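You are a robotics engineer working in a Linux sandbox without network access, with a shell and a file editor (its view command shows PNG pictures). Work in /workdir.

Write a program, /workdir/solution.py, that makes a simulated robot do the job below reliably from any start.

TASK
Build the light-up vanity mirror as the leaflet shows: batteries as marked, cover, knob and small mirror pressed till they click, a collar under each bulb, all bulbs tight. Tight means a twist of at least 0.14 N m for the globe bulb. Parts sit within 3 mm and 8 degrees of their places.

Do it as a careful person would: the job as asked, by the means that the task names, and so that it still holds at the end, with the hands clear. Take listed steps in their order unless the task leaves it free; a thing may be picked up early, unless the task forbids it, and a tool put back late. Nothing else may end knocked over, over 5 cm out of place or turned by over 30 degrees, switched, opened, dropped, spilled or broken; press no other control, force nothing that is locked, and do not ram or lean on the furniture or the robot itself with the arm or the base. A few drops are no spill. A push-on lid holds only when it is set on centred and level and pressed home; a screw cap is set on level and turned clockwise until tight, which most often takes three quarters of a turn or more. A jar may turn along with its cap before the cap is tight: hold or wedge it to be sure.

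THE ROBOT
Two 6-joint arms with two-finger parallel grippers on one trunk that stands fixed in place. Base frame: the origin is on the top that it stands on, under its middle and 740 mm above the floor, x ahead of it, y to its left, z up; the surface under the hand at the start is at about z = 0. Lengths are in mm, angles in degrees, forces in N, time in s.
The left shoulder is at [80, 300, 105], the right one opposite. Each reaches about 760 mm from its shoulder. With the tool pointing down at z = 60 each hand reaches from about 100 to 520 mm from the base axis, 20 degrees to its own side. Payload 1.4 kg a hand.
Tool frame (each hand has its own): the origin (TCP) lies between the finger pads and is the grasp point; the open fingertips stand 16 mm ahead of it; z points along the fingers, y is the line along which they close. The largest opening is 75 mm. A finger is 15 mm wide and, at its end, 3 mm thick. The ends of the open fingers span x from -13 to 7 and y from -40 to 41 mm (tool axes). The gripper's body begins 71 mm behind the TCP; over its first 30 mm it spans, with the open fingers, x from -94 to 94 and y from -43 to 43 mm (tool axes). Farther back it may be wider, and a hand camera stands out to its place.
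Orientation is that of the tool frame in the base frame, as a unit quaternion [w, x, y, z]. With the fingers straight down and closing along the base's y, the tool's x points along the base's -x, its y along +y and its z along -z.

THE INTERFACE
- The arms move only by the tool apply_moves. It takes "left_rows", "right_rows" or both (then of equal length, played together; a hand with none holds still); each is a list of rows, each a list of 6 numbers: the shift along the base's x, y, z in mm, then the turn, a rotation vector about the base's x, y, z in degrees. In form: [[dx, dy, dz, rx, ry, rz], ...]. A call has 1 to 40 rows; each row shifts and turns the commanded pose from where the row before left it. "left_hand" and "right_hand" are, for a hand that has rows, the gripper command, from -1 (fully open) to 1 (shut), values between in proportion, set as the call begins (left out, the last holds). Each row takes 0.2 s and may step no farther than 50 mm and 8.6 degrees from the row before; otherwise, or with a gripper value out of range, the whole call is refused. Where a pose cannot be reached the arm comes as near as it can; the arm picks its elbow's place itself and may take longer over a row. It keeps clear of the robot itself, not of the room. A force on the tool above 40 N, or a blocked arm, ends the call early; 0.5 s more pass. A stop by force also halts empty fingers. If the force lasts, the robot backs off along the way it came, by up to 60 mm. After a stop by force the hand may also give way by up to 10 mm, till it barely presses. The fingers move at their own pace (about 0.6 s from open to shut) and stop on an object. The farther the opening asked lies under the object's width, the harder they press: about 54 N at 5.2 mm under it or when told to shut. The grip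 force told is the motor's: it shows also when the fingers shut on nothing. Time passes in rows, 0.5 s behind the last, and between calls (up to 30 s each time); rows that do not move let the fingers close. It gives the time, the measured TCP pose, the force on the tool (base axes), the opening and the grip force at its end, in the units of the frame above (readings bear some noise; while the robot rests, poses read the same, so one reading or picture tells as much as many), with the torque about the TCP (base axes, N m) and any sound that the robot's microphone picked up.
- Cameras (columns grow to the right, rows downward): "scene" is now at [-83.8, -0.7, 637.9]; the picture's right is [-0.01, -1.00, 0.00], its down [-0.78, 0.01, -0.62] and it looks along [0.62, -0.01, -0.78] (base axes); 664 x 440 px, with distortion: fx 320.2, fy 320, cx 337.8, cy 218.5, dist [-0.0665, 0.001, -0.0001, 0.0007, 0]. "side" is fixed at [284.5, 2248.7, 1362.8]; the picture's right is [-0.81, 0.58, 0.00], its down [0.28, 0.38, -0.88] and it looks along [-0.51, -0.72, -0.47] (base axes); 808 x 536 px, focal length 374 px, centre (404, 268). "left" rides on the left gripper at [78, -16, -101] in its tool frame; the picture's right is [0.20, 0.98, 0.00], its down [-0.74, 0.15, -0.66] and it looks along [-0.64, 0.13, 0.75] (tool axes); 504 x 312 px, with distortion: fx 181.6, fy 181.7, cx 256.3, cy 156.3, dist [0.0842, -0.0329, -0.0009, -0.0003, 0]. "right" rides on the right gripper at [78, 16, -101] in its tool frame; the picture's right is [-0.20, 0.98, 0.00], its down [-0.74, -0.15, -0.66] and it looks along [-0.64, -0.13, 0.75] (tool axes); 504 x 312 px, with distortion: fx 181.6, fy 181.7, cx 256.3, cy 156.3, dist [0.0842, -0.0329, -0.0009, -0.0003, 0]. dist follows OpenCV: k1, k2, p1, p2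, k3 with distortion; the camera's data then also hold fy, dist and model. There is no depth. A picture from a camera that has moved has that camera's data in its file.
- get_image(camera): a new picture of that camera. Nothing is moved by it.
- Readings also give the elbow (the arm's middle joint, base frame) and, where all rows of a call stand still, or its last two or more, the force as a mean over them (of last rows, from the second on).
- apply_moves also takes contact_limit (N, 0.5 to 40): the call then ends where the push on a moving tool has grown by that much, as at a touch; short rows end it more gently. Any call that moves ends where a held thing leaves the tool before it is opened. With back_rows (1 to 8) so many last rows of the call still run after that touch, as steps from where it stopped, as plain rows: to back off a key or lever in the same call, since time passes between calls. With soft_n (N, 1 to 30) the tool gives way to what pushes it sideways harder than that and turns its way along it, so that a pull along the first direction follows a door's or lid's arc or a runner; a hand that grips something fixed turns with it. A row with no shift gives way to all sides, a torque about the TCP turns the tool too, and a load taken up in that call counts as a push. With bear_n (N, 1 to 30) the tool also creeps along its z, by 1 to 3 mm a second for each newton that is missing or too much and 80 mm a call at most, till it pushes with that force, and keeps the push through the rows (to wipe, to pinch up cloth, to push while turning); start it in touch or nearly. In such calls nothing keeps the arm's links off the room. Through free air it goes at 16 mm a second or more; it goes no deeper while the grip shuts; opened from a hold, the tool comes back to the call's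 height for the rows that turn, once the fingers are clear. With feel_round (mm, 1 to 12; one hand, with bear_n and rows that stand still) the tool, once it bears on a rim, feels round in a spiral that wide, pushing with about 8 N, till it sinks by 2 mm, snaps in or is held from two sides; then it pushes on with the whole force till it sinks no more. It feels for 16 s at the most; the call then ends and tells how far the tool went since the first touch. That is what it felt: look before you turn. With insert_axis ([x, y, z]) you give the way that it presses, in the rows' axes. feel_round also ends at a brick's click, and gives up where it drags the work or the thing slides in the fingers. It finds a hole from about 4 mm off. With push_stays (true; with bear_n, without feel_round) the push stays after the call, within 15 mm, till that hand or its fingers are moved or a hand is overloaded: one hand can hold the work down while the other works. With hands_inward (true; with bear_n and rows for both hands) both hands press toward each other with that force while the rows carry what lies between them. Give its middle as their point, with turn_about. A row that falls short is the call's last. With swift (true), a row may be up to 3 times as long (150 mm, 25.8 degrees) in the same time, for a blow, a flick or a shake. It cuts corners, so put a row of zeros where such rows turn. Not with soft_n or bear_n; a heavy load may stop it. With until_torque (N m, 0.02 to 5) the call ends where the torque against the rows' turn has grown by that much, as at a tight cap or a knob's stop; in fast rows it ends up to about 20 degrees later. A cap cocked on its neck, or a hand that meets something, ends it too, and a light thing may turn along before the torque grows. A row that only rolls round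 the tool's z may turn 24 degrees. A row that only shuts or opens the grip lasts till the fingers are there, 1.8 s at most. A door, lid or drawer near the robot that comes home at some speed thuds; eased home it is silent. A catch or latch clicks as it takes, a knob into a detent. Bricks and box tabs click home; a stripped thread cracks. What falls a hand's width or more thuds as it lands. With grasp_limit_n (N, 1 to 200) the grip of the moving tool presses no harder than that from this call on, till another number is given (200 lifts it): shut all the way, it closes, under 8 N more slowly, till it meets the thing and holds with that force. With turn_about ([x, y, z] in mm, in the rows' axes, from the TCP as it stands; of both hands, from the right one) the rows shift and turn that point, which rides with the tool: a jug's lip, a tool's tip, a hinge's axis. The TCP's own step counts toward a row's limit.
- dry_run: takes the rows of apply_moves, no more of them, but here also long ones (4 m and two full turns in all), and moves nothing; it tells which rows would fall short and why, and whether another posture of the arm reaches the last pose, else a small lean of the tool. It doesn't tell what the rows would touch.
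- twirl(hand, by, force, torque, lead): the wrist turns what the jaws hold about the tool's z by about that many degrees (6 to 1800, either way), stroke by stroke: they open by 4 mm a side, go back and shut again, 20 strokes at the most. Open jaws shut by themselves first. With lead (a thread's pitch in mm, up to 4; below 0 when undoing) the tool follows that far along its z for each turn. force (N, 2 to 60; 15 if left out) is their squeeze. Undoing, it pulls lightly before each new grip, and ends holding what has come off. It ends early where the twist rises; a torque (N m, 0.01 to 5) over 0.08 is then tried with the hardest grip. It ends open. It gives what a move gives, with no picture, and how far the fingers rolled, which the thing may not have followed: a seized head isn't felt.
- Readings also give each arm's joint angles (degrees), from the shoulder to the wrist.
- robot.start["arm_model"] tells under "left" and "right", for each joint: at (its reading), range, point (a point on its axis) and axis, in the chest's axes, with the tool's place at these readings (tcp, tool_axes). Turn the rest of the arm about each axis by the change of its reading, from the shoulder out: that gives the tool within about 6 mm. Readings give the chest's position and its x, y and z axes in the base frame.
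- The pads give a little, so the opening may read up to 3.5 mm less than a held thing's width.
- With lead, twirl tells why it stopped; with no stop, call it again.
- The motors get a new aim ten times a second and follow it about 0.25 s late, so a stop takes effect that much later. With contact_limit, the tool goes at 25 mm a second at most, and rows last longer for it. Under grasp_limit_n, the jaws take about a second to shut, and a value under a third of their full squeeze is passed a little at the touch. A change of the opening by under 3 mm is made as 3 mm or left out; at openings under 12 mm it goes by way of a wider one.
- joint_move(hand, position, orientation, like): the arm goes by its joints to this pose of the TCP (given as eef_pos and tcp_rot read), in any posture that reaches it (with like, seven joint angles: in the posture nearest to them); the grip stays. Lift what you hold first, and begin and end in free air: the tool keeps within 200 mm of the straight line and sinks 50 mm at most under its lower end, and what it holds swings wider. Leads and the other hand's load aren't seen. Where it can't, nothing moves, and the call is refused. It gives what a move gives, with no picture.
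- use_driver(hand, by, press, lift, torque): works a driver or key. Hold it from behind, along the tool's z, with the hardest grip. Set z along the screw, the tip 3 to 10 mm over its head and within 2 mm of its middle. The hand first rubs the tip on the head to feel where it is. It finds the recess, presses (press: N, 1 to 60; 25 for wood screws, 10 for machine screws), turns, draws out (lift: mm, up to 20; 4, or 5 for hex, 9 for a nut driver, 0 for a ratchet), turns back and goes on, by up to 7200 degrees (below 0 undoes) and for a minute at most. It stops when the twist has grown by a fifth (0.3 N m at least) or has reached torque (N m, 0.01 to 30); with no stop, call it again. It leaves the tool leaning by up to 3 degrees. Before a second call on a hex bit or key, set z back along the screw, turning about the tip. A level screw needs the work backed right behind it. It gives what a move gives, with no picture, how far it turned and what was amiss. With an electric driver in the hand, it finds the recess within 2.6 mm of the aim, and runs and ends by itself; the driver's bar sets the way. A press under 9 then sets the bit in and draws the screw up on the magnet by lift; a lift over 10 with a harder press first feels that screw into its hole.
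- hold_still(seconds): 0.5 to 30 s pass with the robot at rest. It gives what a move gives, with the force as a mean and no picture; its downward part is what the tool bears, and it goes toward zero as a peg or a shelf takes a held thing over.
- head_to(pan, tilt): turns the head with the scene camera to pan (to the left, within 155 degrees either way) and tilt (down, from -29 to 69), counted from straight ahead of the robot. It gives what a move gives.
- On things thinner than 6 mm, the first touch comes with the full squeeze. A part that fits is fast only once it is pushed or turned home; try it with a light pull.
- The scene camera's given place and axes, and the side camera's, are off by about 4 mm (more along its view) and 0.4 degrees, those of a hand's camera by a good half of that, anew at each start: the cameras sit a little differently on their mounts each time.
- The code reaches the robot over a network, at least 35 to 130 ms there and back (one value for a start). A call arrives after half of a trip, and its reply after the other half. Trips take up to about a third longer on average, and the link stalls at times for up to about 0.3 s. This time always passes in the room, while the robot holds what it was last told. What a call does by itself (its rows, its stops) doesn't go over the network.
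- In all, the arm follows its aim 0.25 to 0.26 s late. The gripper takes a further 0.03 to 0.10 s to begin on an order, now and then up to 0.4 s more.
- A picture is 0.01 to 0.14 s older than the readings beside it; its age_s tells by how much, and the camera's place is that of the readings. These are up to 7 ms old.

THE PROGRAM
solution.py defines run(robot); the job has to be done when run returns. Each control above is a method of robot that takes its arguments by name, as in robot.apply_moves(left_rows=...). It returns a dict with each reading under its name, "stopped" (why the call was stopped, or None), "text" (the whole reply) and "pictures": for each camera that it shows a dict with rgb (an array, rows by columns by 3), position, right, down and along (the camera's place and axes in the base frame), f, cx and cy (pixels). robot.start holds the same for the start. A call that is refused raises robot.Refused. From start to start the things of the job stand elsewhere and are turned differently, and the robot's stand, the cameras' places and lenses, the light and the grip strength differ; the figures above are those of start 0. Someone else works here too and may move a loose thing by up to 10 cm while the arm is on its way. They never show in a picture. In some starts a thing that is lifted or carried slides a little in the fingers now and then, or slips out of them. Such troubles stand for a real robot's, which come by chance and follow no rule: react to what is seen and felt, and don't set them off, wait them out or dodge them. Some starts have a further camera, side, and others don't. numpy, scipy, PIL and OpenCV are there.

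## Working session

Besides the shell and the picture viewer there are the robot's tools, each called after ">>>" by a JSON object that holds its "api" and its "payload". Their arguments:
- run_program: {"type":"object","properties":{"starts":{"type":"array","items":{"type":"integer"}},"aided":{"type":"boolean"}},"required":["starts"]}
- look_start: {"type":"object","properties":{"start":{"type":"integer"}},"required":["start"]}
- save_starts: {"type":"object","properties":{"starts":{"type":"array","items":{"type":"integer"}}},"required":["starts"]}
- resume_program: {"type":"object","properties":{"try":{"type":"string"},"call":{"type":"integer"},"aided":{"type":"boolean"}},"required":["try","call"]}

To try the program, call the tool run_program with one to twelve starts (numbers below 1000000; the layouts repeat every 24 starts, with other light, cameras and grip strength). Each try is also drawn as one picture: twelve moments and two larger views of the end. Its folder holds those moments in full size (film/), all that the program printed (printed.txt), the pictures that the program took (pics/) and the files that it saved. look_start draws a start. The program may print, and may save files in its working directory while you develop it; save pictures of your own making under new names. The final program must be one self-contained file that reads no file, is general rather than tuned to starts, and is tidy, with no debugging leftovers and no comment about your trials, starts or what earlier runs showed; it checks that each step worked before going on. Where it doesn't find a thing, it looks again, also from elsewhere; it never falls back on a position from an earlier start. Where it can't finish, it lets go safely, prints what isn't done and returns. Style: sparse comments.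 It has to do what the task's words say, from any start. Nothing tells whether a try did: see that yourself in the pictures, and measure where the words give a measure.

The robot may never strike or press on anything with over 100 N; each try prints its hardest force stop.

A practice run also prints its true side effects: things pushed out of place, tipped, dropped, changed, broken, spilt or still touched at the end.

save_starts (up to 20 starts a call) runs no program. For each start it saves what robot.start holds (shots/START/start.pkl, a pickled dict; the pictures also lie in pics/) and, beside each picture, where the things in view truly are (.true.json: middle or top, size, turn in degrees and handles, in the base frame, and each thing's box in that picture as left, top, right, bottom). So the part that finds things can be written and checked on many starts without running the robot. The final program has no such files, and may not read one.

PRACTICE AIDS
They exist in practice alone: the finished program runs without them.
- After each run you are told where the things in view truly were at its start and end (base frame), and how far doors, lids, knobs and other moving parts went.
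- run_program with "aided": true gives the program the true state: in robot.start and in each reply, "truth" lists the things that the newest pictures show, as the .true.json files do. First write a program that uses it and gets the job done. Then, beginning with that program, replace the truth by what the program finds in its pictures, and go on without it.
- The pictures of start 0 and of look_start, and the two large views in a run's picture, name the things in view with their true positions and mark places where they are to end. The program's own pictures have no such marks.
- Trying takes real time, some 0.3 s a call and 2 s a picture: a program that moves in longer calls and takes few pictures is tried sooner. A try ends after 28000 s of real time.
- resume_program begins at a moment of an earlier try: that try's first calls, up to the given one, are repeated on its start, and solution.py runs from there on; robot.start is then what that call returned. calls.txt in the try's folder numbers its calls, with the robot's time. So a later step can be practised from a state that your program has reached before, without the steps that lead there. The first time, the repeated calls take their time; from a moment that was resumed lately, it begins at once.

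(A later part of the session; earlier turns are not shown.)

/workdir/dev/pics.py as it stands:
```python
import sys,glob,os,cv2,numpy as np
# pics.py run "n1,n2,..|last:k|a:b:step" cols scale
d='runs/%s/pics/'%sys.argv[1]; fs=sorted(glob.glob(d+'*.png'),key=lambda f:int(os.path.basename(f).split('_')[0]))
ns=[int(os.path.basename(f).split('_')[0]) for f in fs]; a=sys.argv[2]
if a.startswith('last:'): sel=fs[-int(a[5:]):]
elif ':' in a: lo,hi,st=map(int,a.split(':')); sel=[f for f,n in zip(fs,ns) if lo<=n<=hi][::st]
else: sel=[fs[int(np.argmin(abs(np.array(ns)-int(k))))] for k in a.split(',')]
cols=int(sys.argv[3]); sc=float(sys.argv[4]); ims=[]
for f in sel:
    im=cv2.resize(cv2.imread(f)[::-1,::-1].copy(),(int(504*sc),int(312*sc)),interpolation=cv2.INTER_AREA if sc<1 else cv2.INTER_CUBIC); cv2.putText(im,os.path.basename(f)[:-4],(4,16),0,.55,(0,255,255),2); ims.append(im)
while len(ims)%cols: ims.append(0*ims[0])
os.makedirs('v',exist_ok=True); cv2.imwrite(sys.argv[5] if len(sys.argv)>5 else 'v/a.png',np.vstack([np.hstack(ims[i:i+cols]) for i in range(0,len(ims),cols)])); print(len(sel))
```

View /workdir/v/a.png

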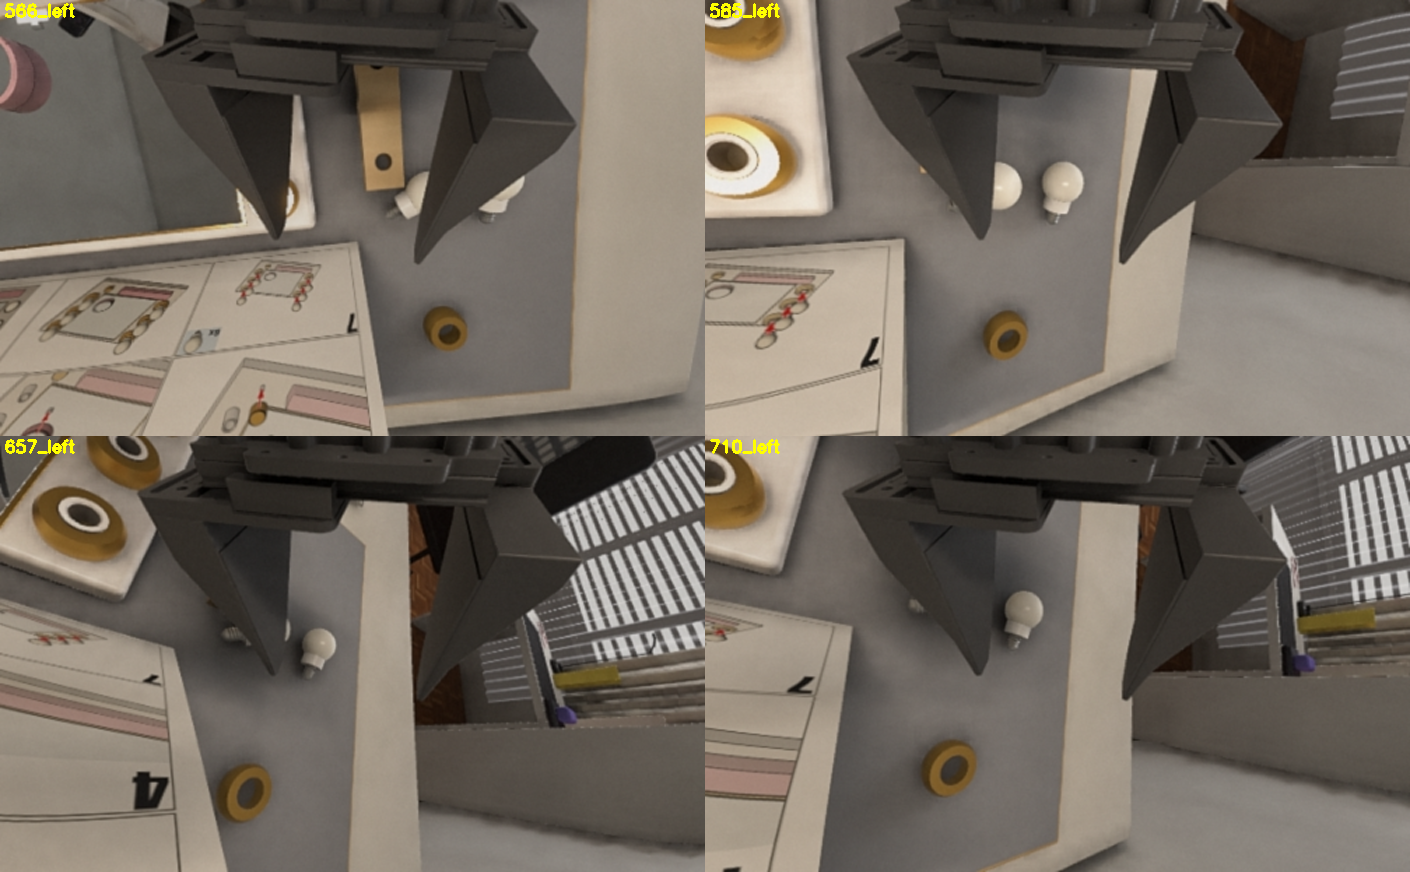

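```bash
cd /workdir && cmp solution.py dev/solution_048.py && echo same; for s in 143 96 112; do python dev/pics.py 050_start$s "60:290:1" 9 .36 v/b$s.png; done
```

```text
same
53
49
46
```

View /workdir/v/b143.png

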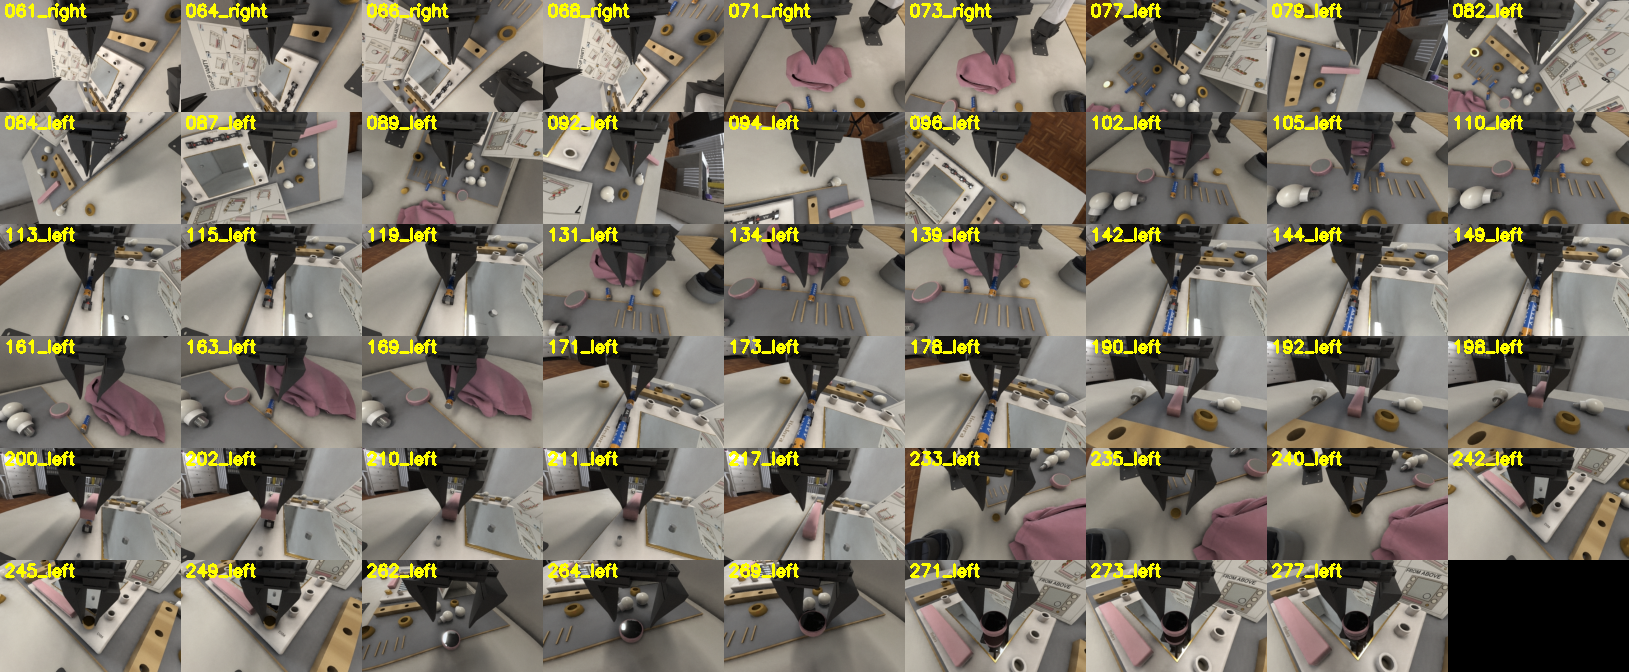

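View /workdir/v/b96.png

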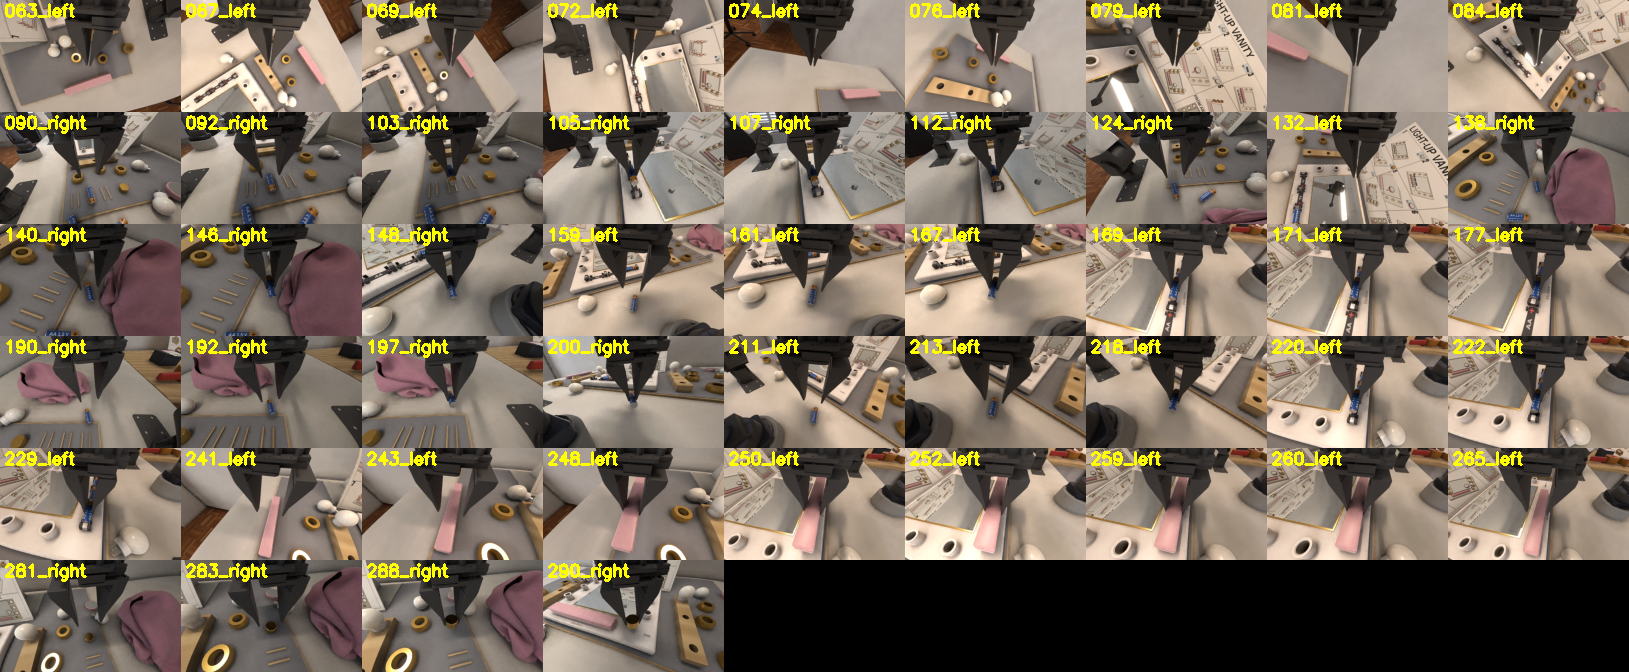

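View /workdir/v/b112.png

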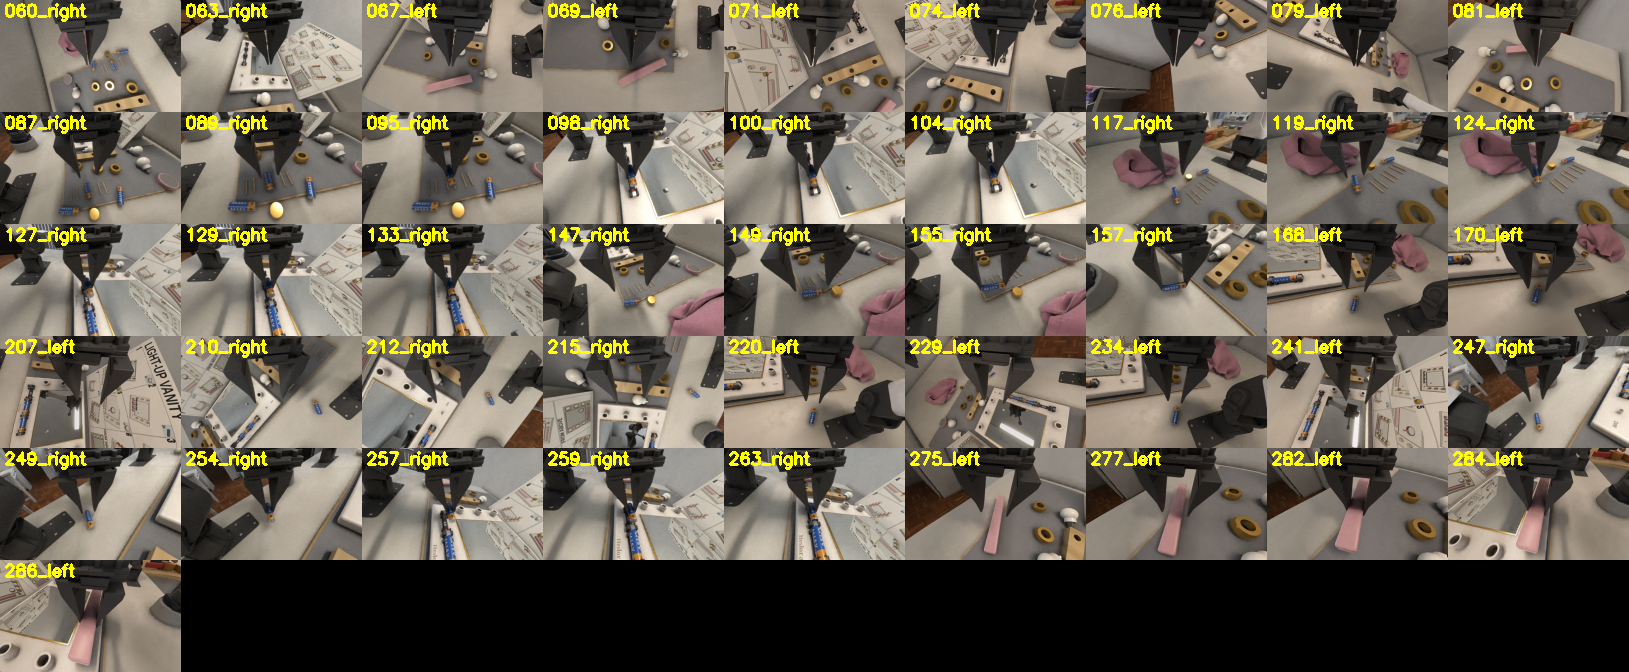

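>>> {"api": "run_program", "payload": {"starts": [113,98,97,115]}}

```text
start 113: the program ran to its end; ended at 2234 s after 1095 calls; force stops 0; side effects: none; picture: runs/054_start113/film.png
truly, at the start (base frame, mm): bulb collar middle [78.0, 566.0, 9.0], turned -155.0 degrees; bulb collar middle [286.0, 652.0, 17.0], turned 4.0 degrees; bulb collar middle [351.0, 616.0, 17.0], turned -2.0 degrees; bulb collar middle [235.0, -24.0, 17.0], turned 152.0 degrees; bulb collar middle [230.0, -162.0, 9.0], turned -102.0 degrees; bulb collar middle [403.0, -44.0, 17.0], turned 66.0 degrees; globe bulb middle [111.0, 640.0, 17.0], turned -107.0 degrees; globe bulb middle [163.0, 521.0, 24.0], turned 178.0 degrees; globe bulb middle [420.0, 631.0, 25.0], turned 67.0 degrees; globe bulb middle [162.0, 119.0, 25.0], turned -178.0 degrees; globe bulb middle [486.0, 66.0, 25.0], turned 62.0 degrees; globe bulb middle [431.0, 57.0, 25.0], turned 4.0 degrees; battery middle [185.0, -73.0, 15.0], turned -90.0 degrees; battery middle [173.0, -143.0, 11.0], turned -80.0 degrees; battery middle [261.0, -135.0, 7.0], turned -3.0 degrees; battery cover middle [285.0, 713.0, 18.0], turned 0.0 degrees
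truly, at the end (base frame, mm): bulb collar middle [250.0, 458.0, 39.0], turned 103.0 degrees; bulb collar middle [393.0, 182.0, 39.0], turned 91.0 degrees; bulb collar middle [321.0, 458.0, 39.0], turned 163.0 degrees; bulb collar middle [392.0, 458.0, 39.0], turned 137.0 degrees; bulb collar middle [250.0, 183.0, 39.0], turned -4.0 degrees; bulb collar middle [321.0, 182.0, 39.0], turned 51.0 degrees; globe bulb middle [321.0, 458.0, 65.0], turned 151.0 degrees; globe bulb middle [250.0, 458.0, 65.0], turned 163.0 degrees; globe bulb middle [392.0, 458.0, 65.0], turned 138.0 degrees; globe bulb middle [251.0, 182.0, 65.0], turned -123.0 degrees; globe bulb middle [322.0, 182.0, 65.0], turned -147.0 degrees; globe bulb middle [393.0, 182.0, 65.0], turned -175.0 degrees; battery cover middle [195.0, 352.0, 40.0], turned 90.0 degrees; dimmer knob middle [196.0, 205.0, 39.0], turned -31.0 degrees; magnifying mirror middle [274.0, 258.0, 40.0], turned 43.0 degrees; mirror frame middle [295.0, 320.0, 29.0], turned -90.0 degrees
trying again: the collar lies otherwise
trying again: the collar lies otherwise
the mirror is built

start 98: the program ran to its end; ended at 2098 s after 1069 calls; force stops 0; side effects: none; picture: runs/054_start98/film.png
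truly, at the start (base frame, mm): bulb collar middle [453.0, 72.0, 17.0], turned 171.0 degrees; bulb collar middle [250.0, -548.0, 17.0], turned -90.0 degrees; bulb collar middle [315.0, -547.0, 17.0], turned -150.0 degrees; bulb collar middle [527.0, -573.0, 17.0], turned -156.0 degrees; globe bulb middle [385.0, 97.0, 25.0], turned 37.0 degrees; globe bulb middle [481.0, 156.0, 25.0], turned 47.0 degrees; globe bulb middle [303.0, -423.0, 25.0], turned 12.0 degrees; globe bulb middle [452.0, -544.0, 25.0], turned -14.0 degrees; battery middle [337.0, -715.0, 7.0], turned 178.0 degrees; battery middle [281.0, -623.0, 15.0], turned -90.0 degrees; battery middle [327.0, -623.0, 15.0], turned -90.0 degrees; battery cover middle [335.0, 163.0, 18.0], turned 0.0 degrees; dimmer knob middle [270.0, -683.0, 12.0], turned 156.0 degrees; magnifying mirror middle [462.0, -685.0, 12.0], turned 22.0 degrees; pink pyjama shorts middle [376.0, -834.0, 34.0], its own corners (two of the hem, then the upper outer ends) [[386.0, -788.0, 1.0], [257.0, -797.0, 1.0], [258.0, -901.0, 5.0], [406.0, -927.0, 2.0]], the middle of its top edge [300.0, -854.0, 1.0], 18% lying open; mirror frame middle [345.0, -230.0, 29.0], turned -90.0 degrees
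truly, at the end (base frame, mm): bulb collar middle [299.0, -368.0, 39.0], turned -173.0 degrees; bulb collar middle [299.0, -91.0, 39.0], turned 170.0 degrees; bulb collar middle [370.0, -91.0, 39.0], turned 174.0 degrees; bulb collar middle [442.0, -367.0, 39.0], turned 56.0 degrees; bulb collar middle [442.0, -93.0, 39.0], turned -180.0 degrees; bulb collar middle [370.0, -368.0, 39.0], turned -67.0 degrees; globe bulb middle [300.0, -92.0, 65.0], turned -87.0 degrees; globe bulb middle [442.0, -92.0, 65.0], turned 81.0 degrees; globe bulb middle [371.0, -92.0, 65.0], turned 93.0 degrees; globe bulb middle [371.0, -368.0, 65.0], turned -105.0 degrees; globe bulb middle [300.0, -368.0, 65.0], turned -145.0 degrees; globe bulb middle [442.0, -368.0, 65.0], turned -117.0 degrees; battery cover middle [245.0, -198.0, 40.0], turned -90.0 degrees; dimmer knob middle [245.0, -345.0, 39.0], turned -84.0 degrees; magnifying mirror middle [323.0, -292.0, 40.0], turned 112.0 degrees; mirror frame middle [345.0, -230.0, 29.0], turned -90.0 degrees
trying again: the bulb lies otherwise
the mirror is built

start 97: the program ran to its end; ended at 2144 s after 1056 calls; force stops 0; side effects: none; picture: runs/054_start97/film.png
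truly, at the start (base frame, mm): bulb collar middle [16.0, 468.0, 9.0], turned -47.0 degrees; bulb collar middle [438.0, 544.0, 17.0], turned 162.0 degrees; bulb collar middle [362.0, 542.0, 17.0], turned -117.0 degrees; bulb collar middle [200.0, -98.0, 17.0], turned -90.0 degrees; bulb collar middle [285.0, -98.0, 17.0], turned -90.0 degrees; bulb collar middle [134.0, 13.0, 14.0], turned 98.0 degrees; globe bulb middle [198.0, 560.0, 25.0], turned 177.0 degrees; globe bulb middle [413.0, 420.0, 24.0], turned -27.0 degrees; globe bulb middle [389.0, -101.0, 25.0], turned -96.0 degrees; globe bulb middle [267.0, 22.0, 24.0], turned 145.0 degrees; globe bulb middle [469.0, -96.0, 25.0], turned 28.0 degrees; battery middle [237.0, -276.0, 7.0], turned -2.0 degrees; battery middle [312.0, -258.0, 7.0], turned 157.0 degrees; battery middle [187.0, -191.0, 16.0], turned 100.0 degrees; battery cover middle [285.0, 613.0, 18.0], turned 0.0 degrees; dimmer knob middle [334.0, -173.0, 16.0], turned -90.0 degrees
truly, at the end (base frame, mm): bulb collar middle [391.0, 359.0, 39.0], turned 89.0 degrees; bulb collar middle [321.0, 83.0, 39.0], turned 81.0 degrees; bulb collar middle [391.0, 82.0, 39.0], turned -88.0 degrees; bulb collar middle [250.0, 359.0, 39.0], turned -165.0 degrees; bulb collar middle [250.0, 82.0, 39.0], turned -65.0 degrees; bulb collar middle [321.0, 359.0, 39.0], turned 85.0 degrees; globe bulb middle [392.0, 358.0, 65.0], turned 135.0 degrees; globe bulb middle [250.0, 358.0, 65.0], turned 148.0 degrees; globe bulb middle [250.0, 82.0, 65.0], turned 153.0 degrees; globe bulb middle [392.0, 82.0, 65.0], turned -94.0 degrees; globe bulb middle [321.0, 82.0, 65.0], turned 171.0 degrees; globe bulb middle [321.0, 358.0, 65.0], turned 90.0 degrees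; battery cover middle [195.0, 252.0, 40.0], turned -90.0 degrees; dimmer knob middle [195.0, 105.0, 39.0], turned -75.0 degrees; magnifying mirror middle [273.0, 158.0, 40.0], turned -110.0 degrees; pink pyjama shorts middle [326.0, -384.0, 33.0], its own corners (two of the hem, then the upper outer ends) [[336.0, -338.0, 1.0], [207.0, -347.0, 1.0], [207.0, -451.0, 5.0], [356.0, -477.0, 2.0]], the middle of its top edge [250.0, -404.0, 1.0], 18% lying open
trying again: the battery is gone
the mirror is built

start 115: the program ran to its end; ended at 2157 s after 1074 calls; force stops 0; side effects: none; picture: runs/054_start115/film.png
truly, at the start (base frame, mm): bulb collar middle [335.0, 388.0, 17.0], turned -90.0 degrees; bulb collar middle [432.0, 369.0, 17.0], turned 51.0 degrees; bulb collar middle [271.0, -254.0, 17.0], turned 115.0 degrees; bulb collar middle [335.0, -248.0, 17.0], turned -90.0 degrees; bulb collar middle [437.0, -247.0, 17.0], turned 139.0 degrees; globe bulb middle [167.0, 282.0, 17.0], turned -121.0 degrees; globe bulb middle [392.0, 266.0, 32.0], turned -141.0 degrees; globe bulb middle [499.0, 416.0, 25.0], turned 158.0 degrees; globe bulb middle [194.0, -175.0, 21.0], turned -161.0 degrees; globe bulb middle [335.0, -170.0, 44.0], turned -90.0 degrees; globe bulb middle [502.0, -233.0, 25.0], turned 153.0 degrees; battery middle [281.0, -323.0, 15.0], turned -90.0 degrees; battery middle [371.0, -341.0, 15.0], turned -6.0 degrees; battery cover middle [417.0, 519.0, 17.0], turned 148.0 degrees; dimmer knob middle [285.0, -411.0, 8.0], turned 52.0 degrees; magnifying mirror middle [521.0, -349.0, 15.0], turned -111.0 degrees
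truly, at the end (base frame, mm): bulb collar middle [371.0, 208.0, 39.0], turned -22.0 degrees; bulb collar middle [442.0, 209.0, 39.0], turned 167.0 degrees; bulb collar middle [300.0, 208.0, 39.0], turned -48.0 degrees; bulb collar middle [370.0, -68.0, 39.0], turned -140.0 degrees; bulb collar middle [299.0, -68.0, 39.0], turned -30.0 degrees; bulb collar middle [441.0, -68.0, 39.0], turned -147.0 degrees; globe bulb middle [300.0, 208.0, 65.0], turned 120.0 degrees; globe bulb middle [371.0, 208.0, 65.0], turned -129.0 degrees; globe bulb middle [300.0, -68.0, 65.0], turned -132.0 degrees; globe bulb middle [371.0, -68.0, 65.0], turned -132.0 degrees; globe bulb middle [442.0, 208.0, 65.0], turned -120.0 degrees; globe bulb middle [442.0, -68.0, 65.0], turned -117.0 degrees; battery cover middle [245.0, 102.0, 40.0], turned 90.0 degrees; dimmer knob middle [245.0, -45.0, 39.0], turned -8.0 degrees; magnifying mirror middle [323.0, 8.0, 40.0], turned -67.0 degrees; pink pyjama shorts middle [376.0, -534.0, 34.0], its own corners (two of the hem, then the upper outer ends) [[386.0, -488.0, 1.0], [257.0, -497.0, 1.0], [258.0, -601.0, 5.0], [406.0, -627.0, 2.0]], the middle of its top edge [300.0, -554.0, 1.0], 18% lying open
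trying again: the battery is gone
the mirror is built
```

```bash
cd /workdir; cmp solution.py dev/solution_048.py && cmp solution.py runs/054_start113/solution.py && echo same; grep -nE "open\(|pickle|truth|TODO|debug" solution.py; for s in 113 98 97 115; do python dev/pics.py 054_start$s "88:270:1" 9 .36 v/b$s.png; done; python - <<'E'
import cv2,numpy as np
for o,ss in (('c1',(113,98)),('c2',(97,115))):
    cv2.imwrite(f'/workdir/v/{o}.png',np.vstack([np.pad(cv2.imread(f'/workdir/v/b{s}.png'),((0,14),(0,0),(0,0)),constant_values=255) for s in ss]))
E
```

```text
same
34
31
36
37
```

View /workdir/v/c1.png

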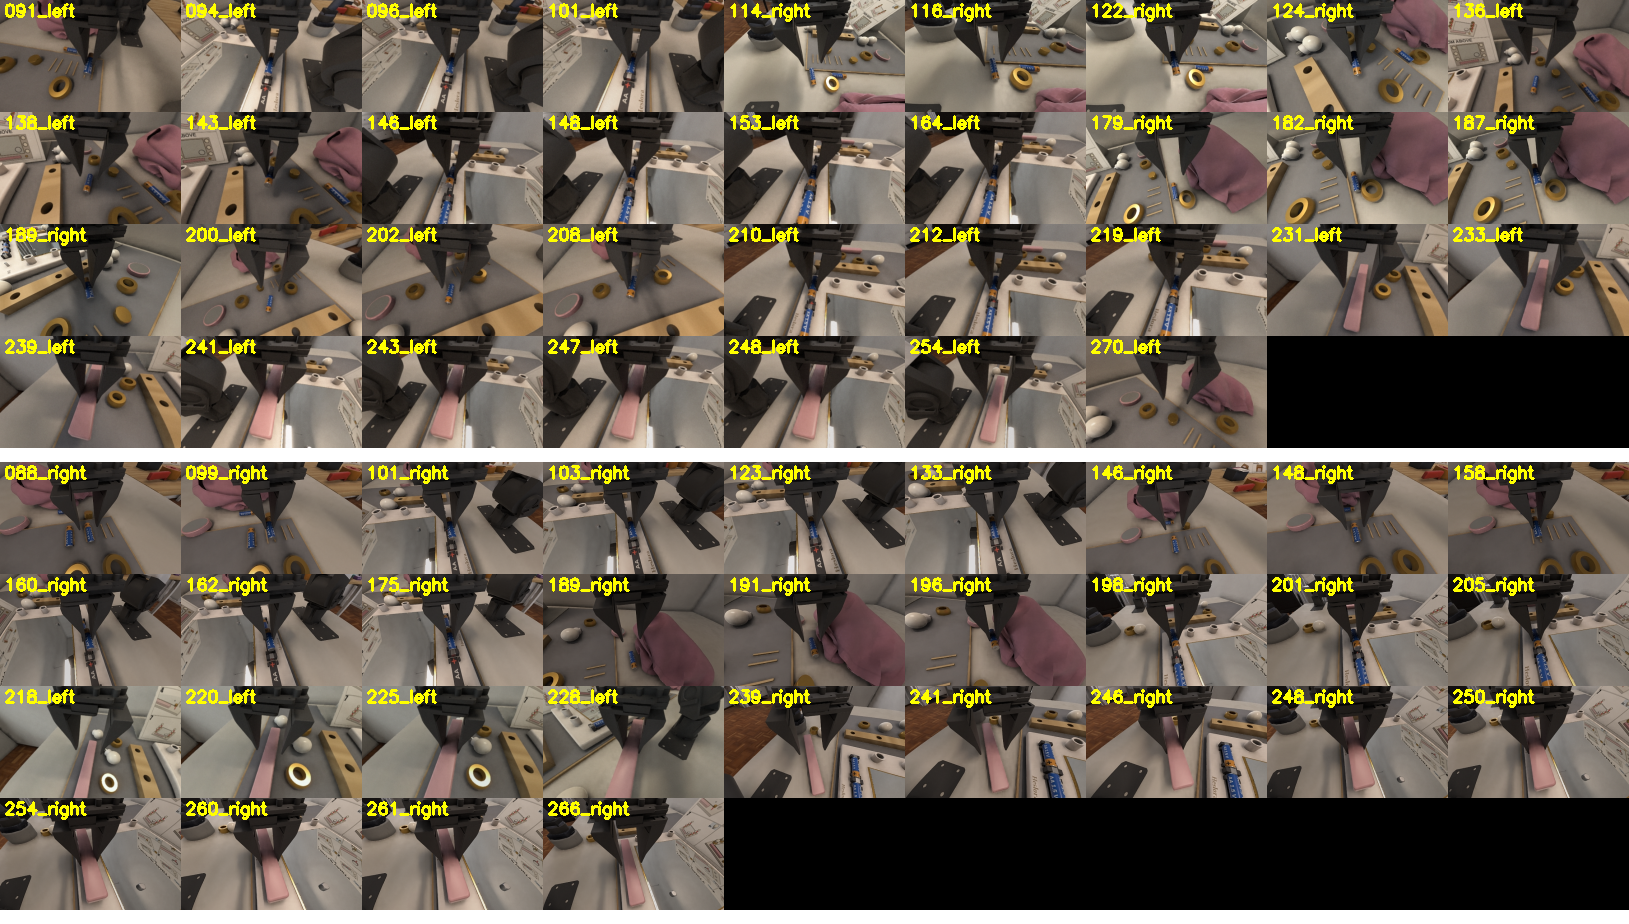

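View /workdir/v/c2.png

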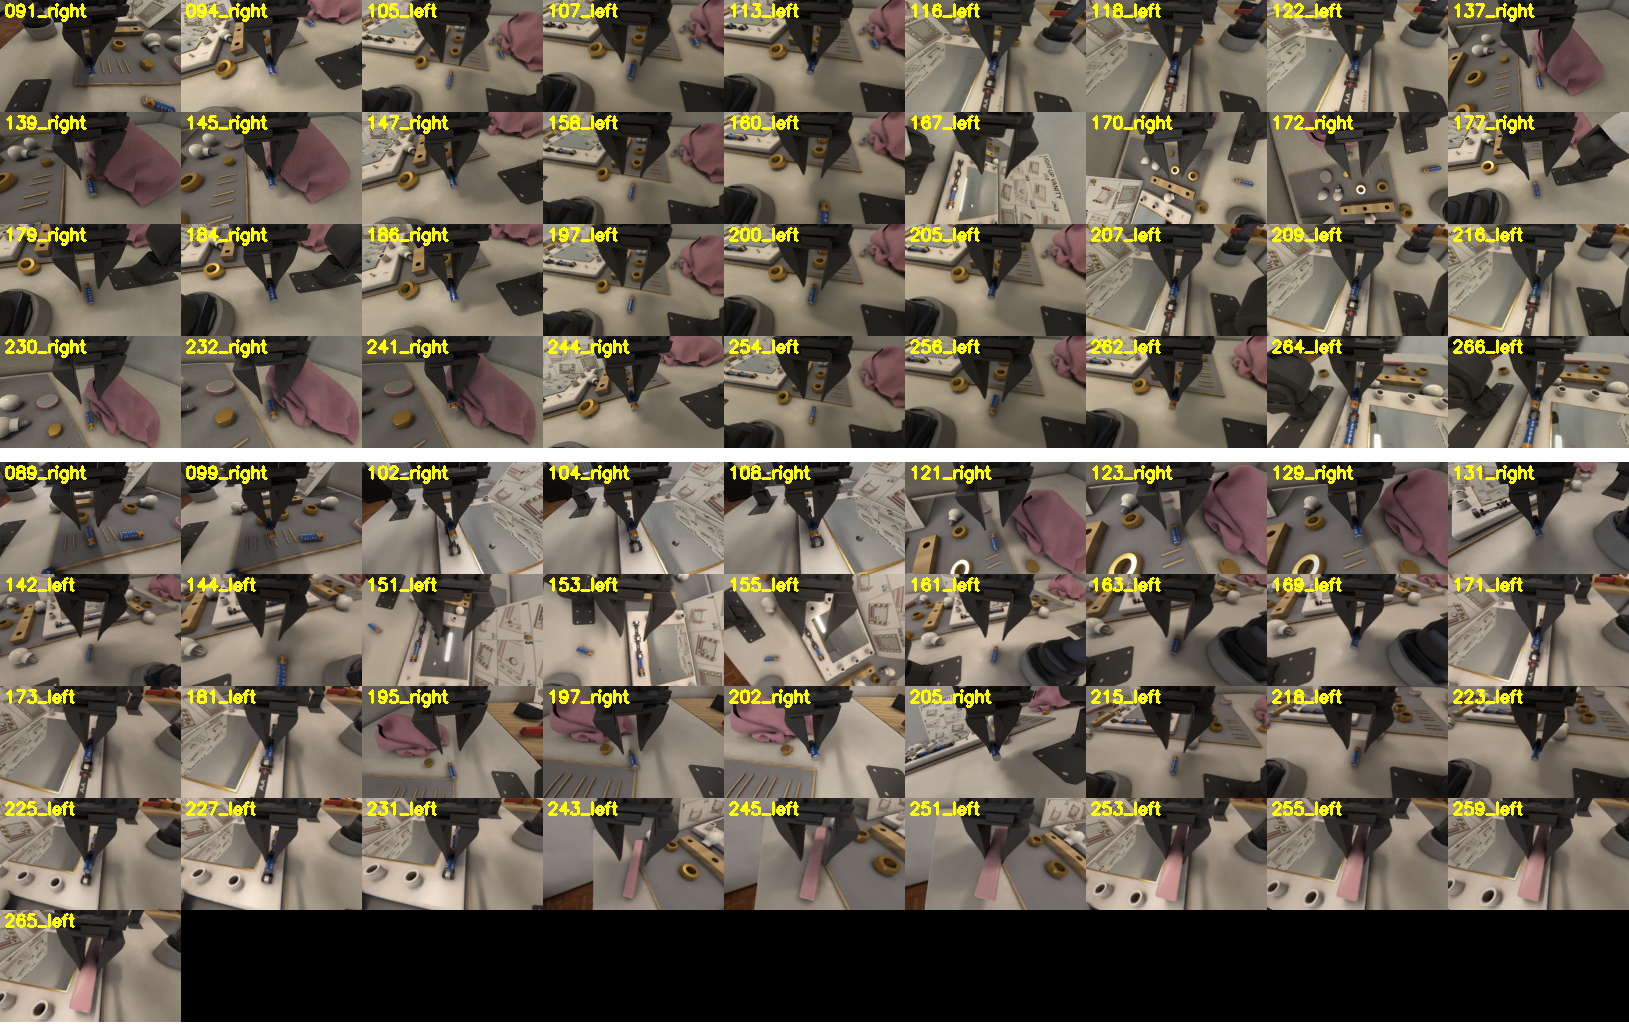

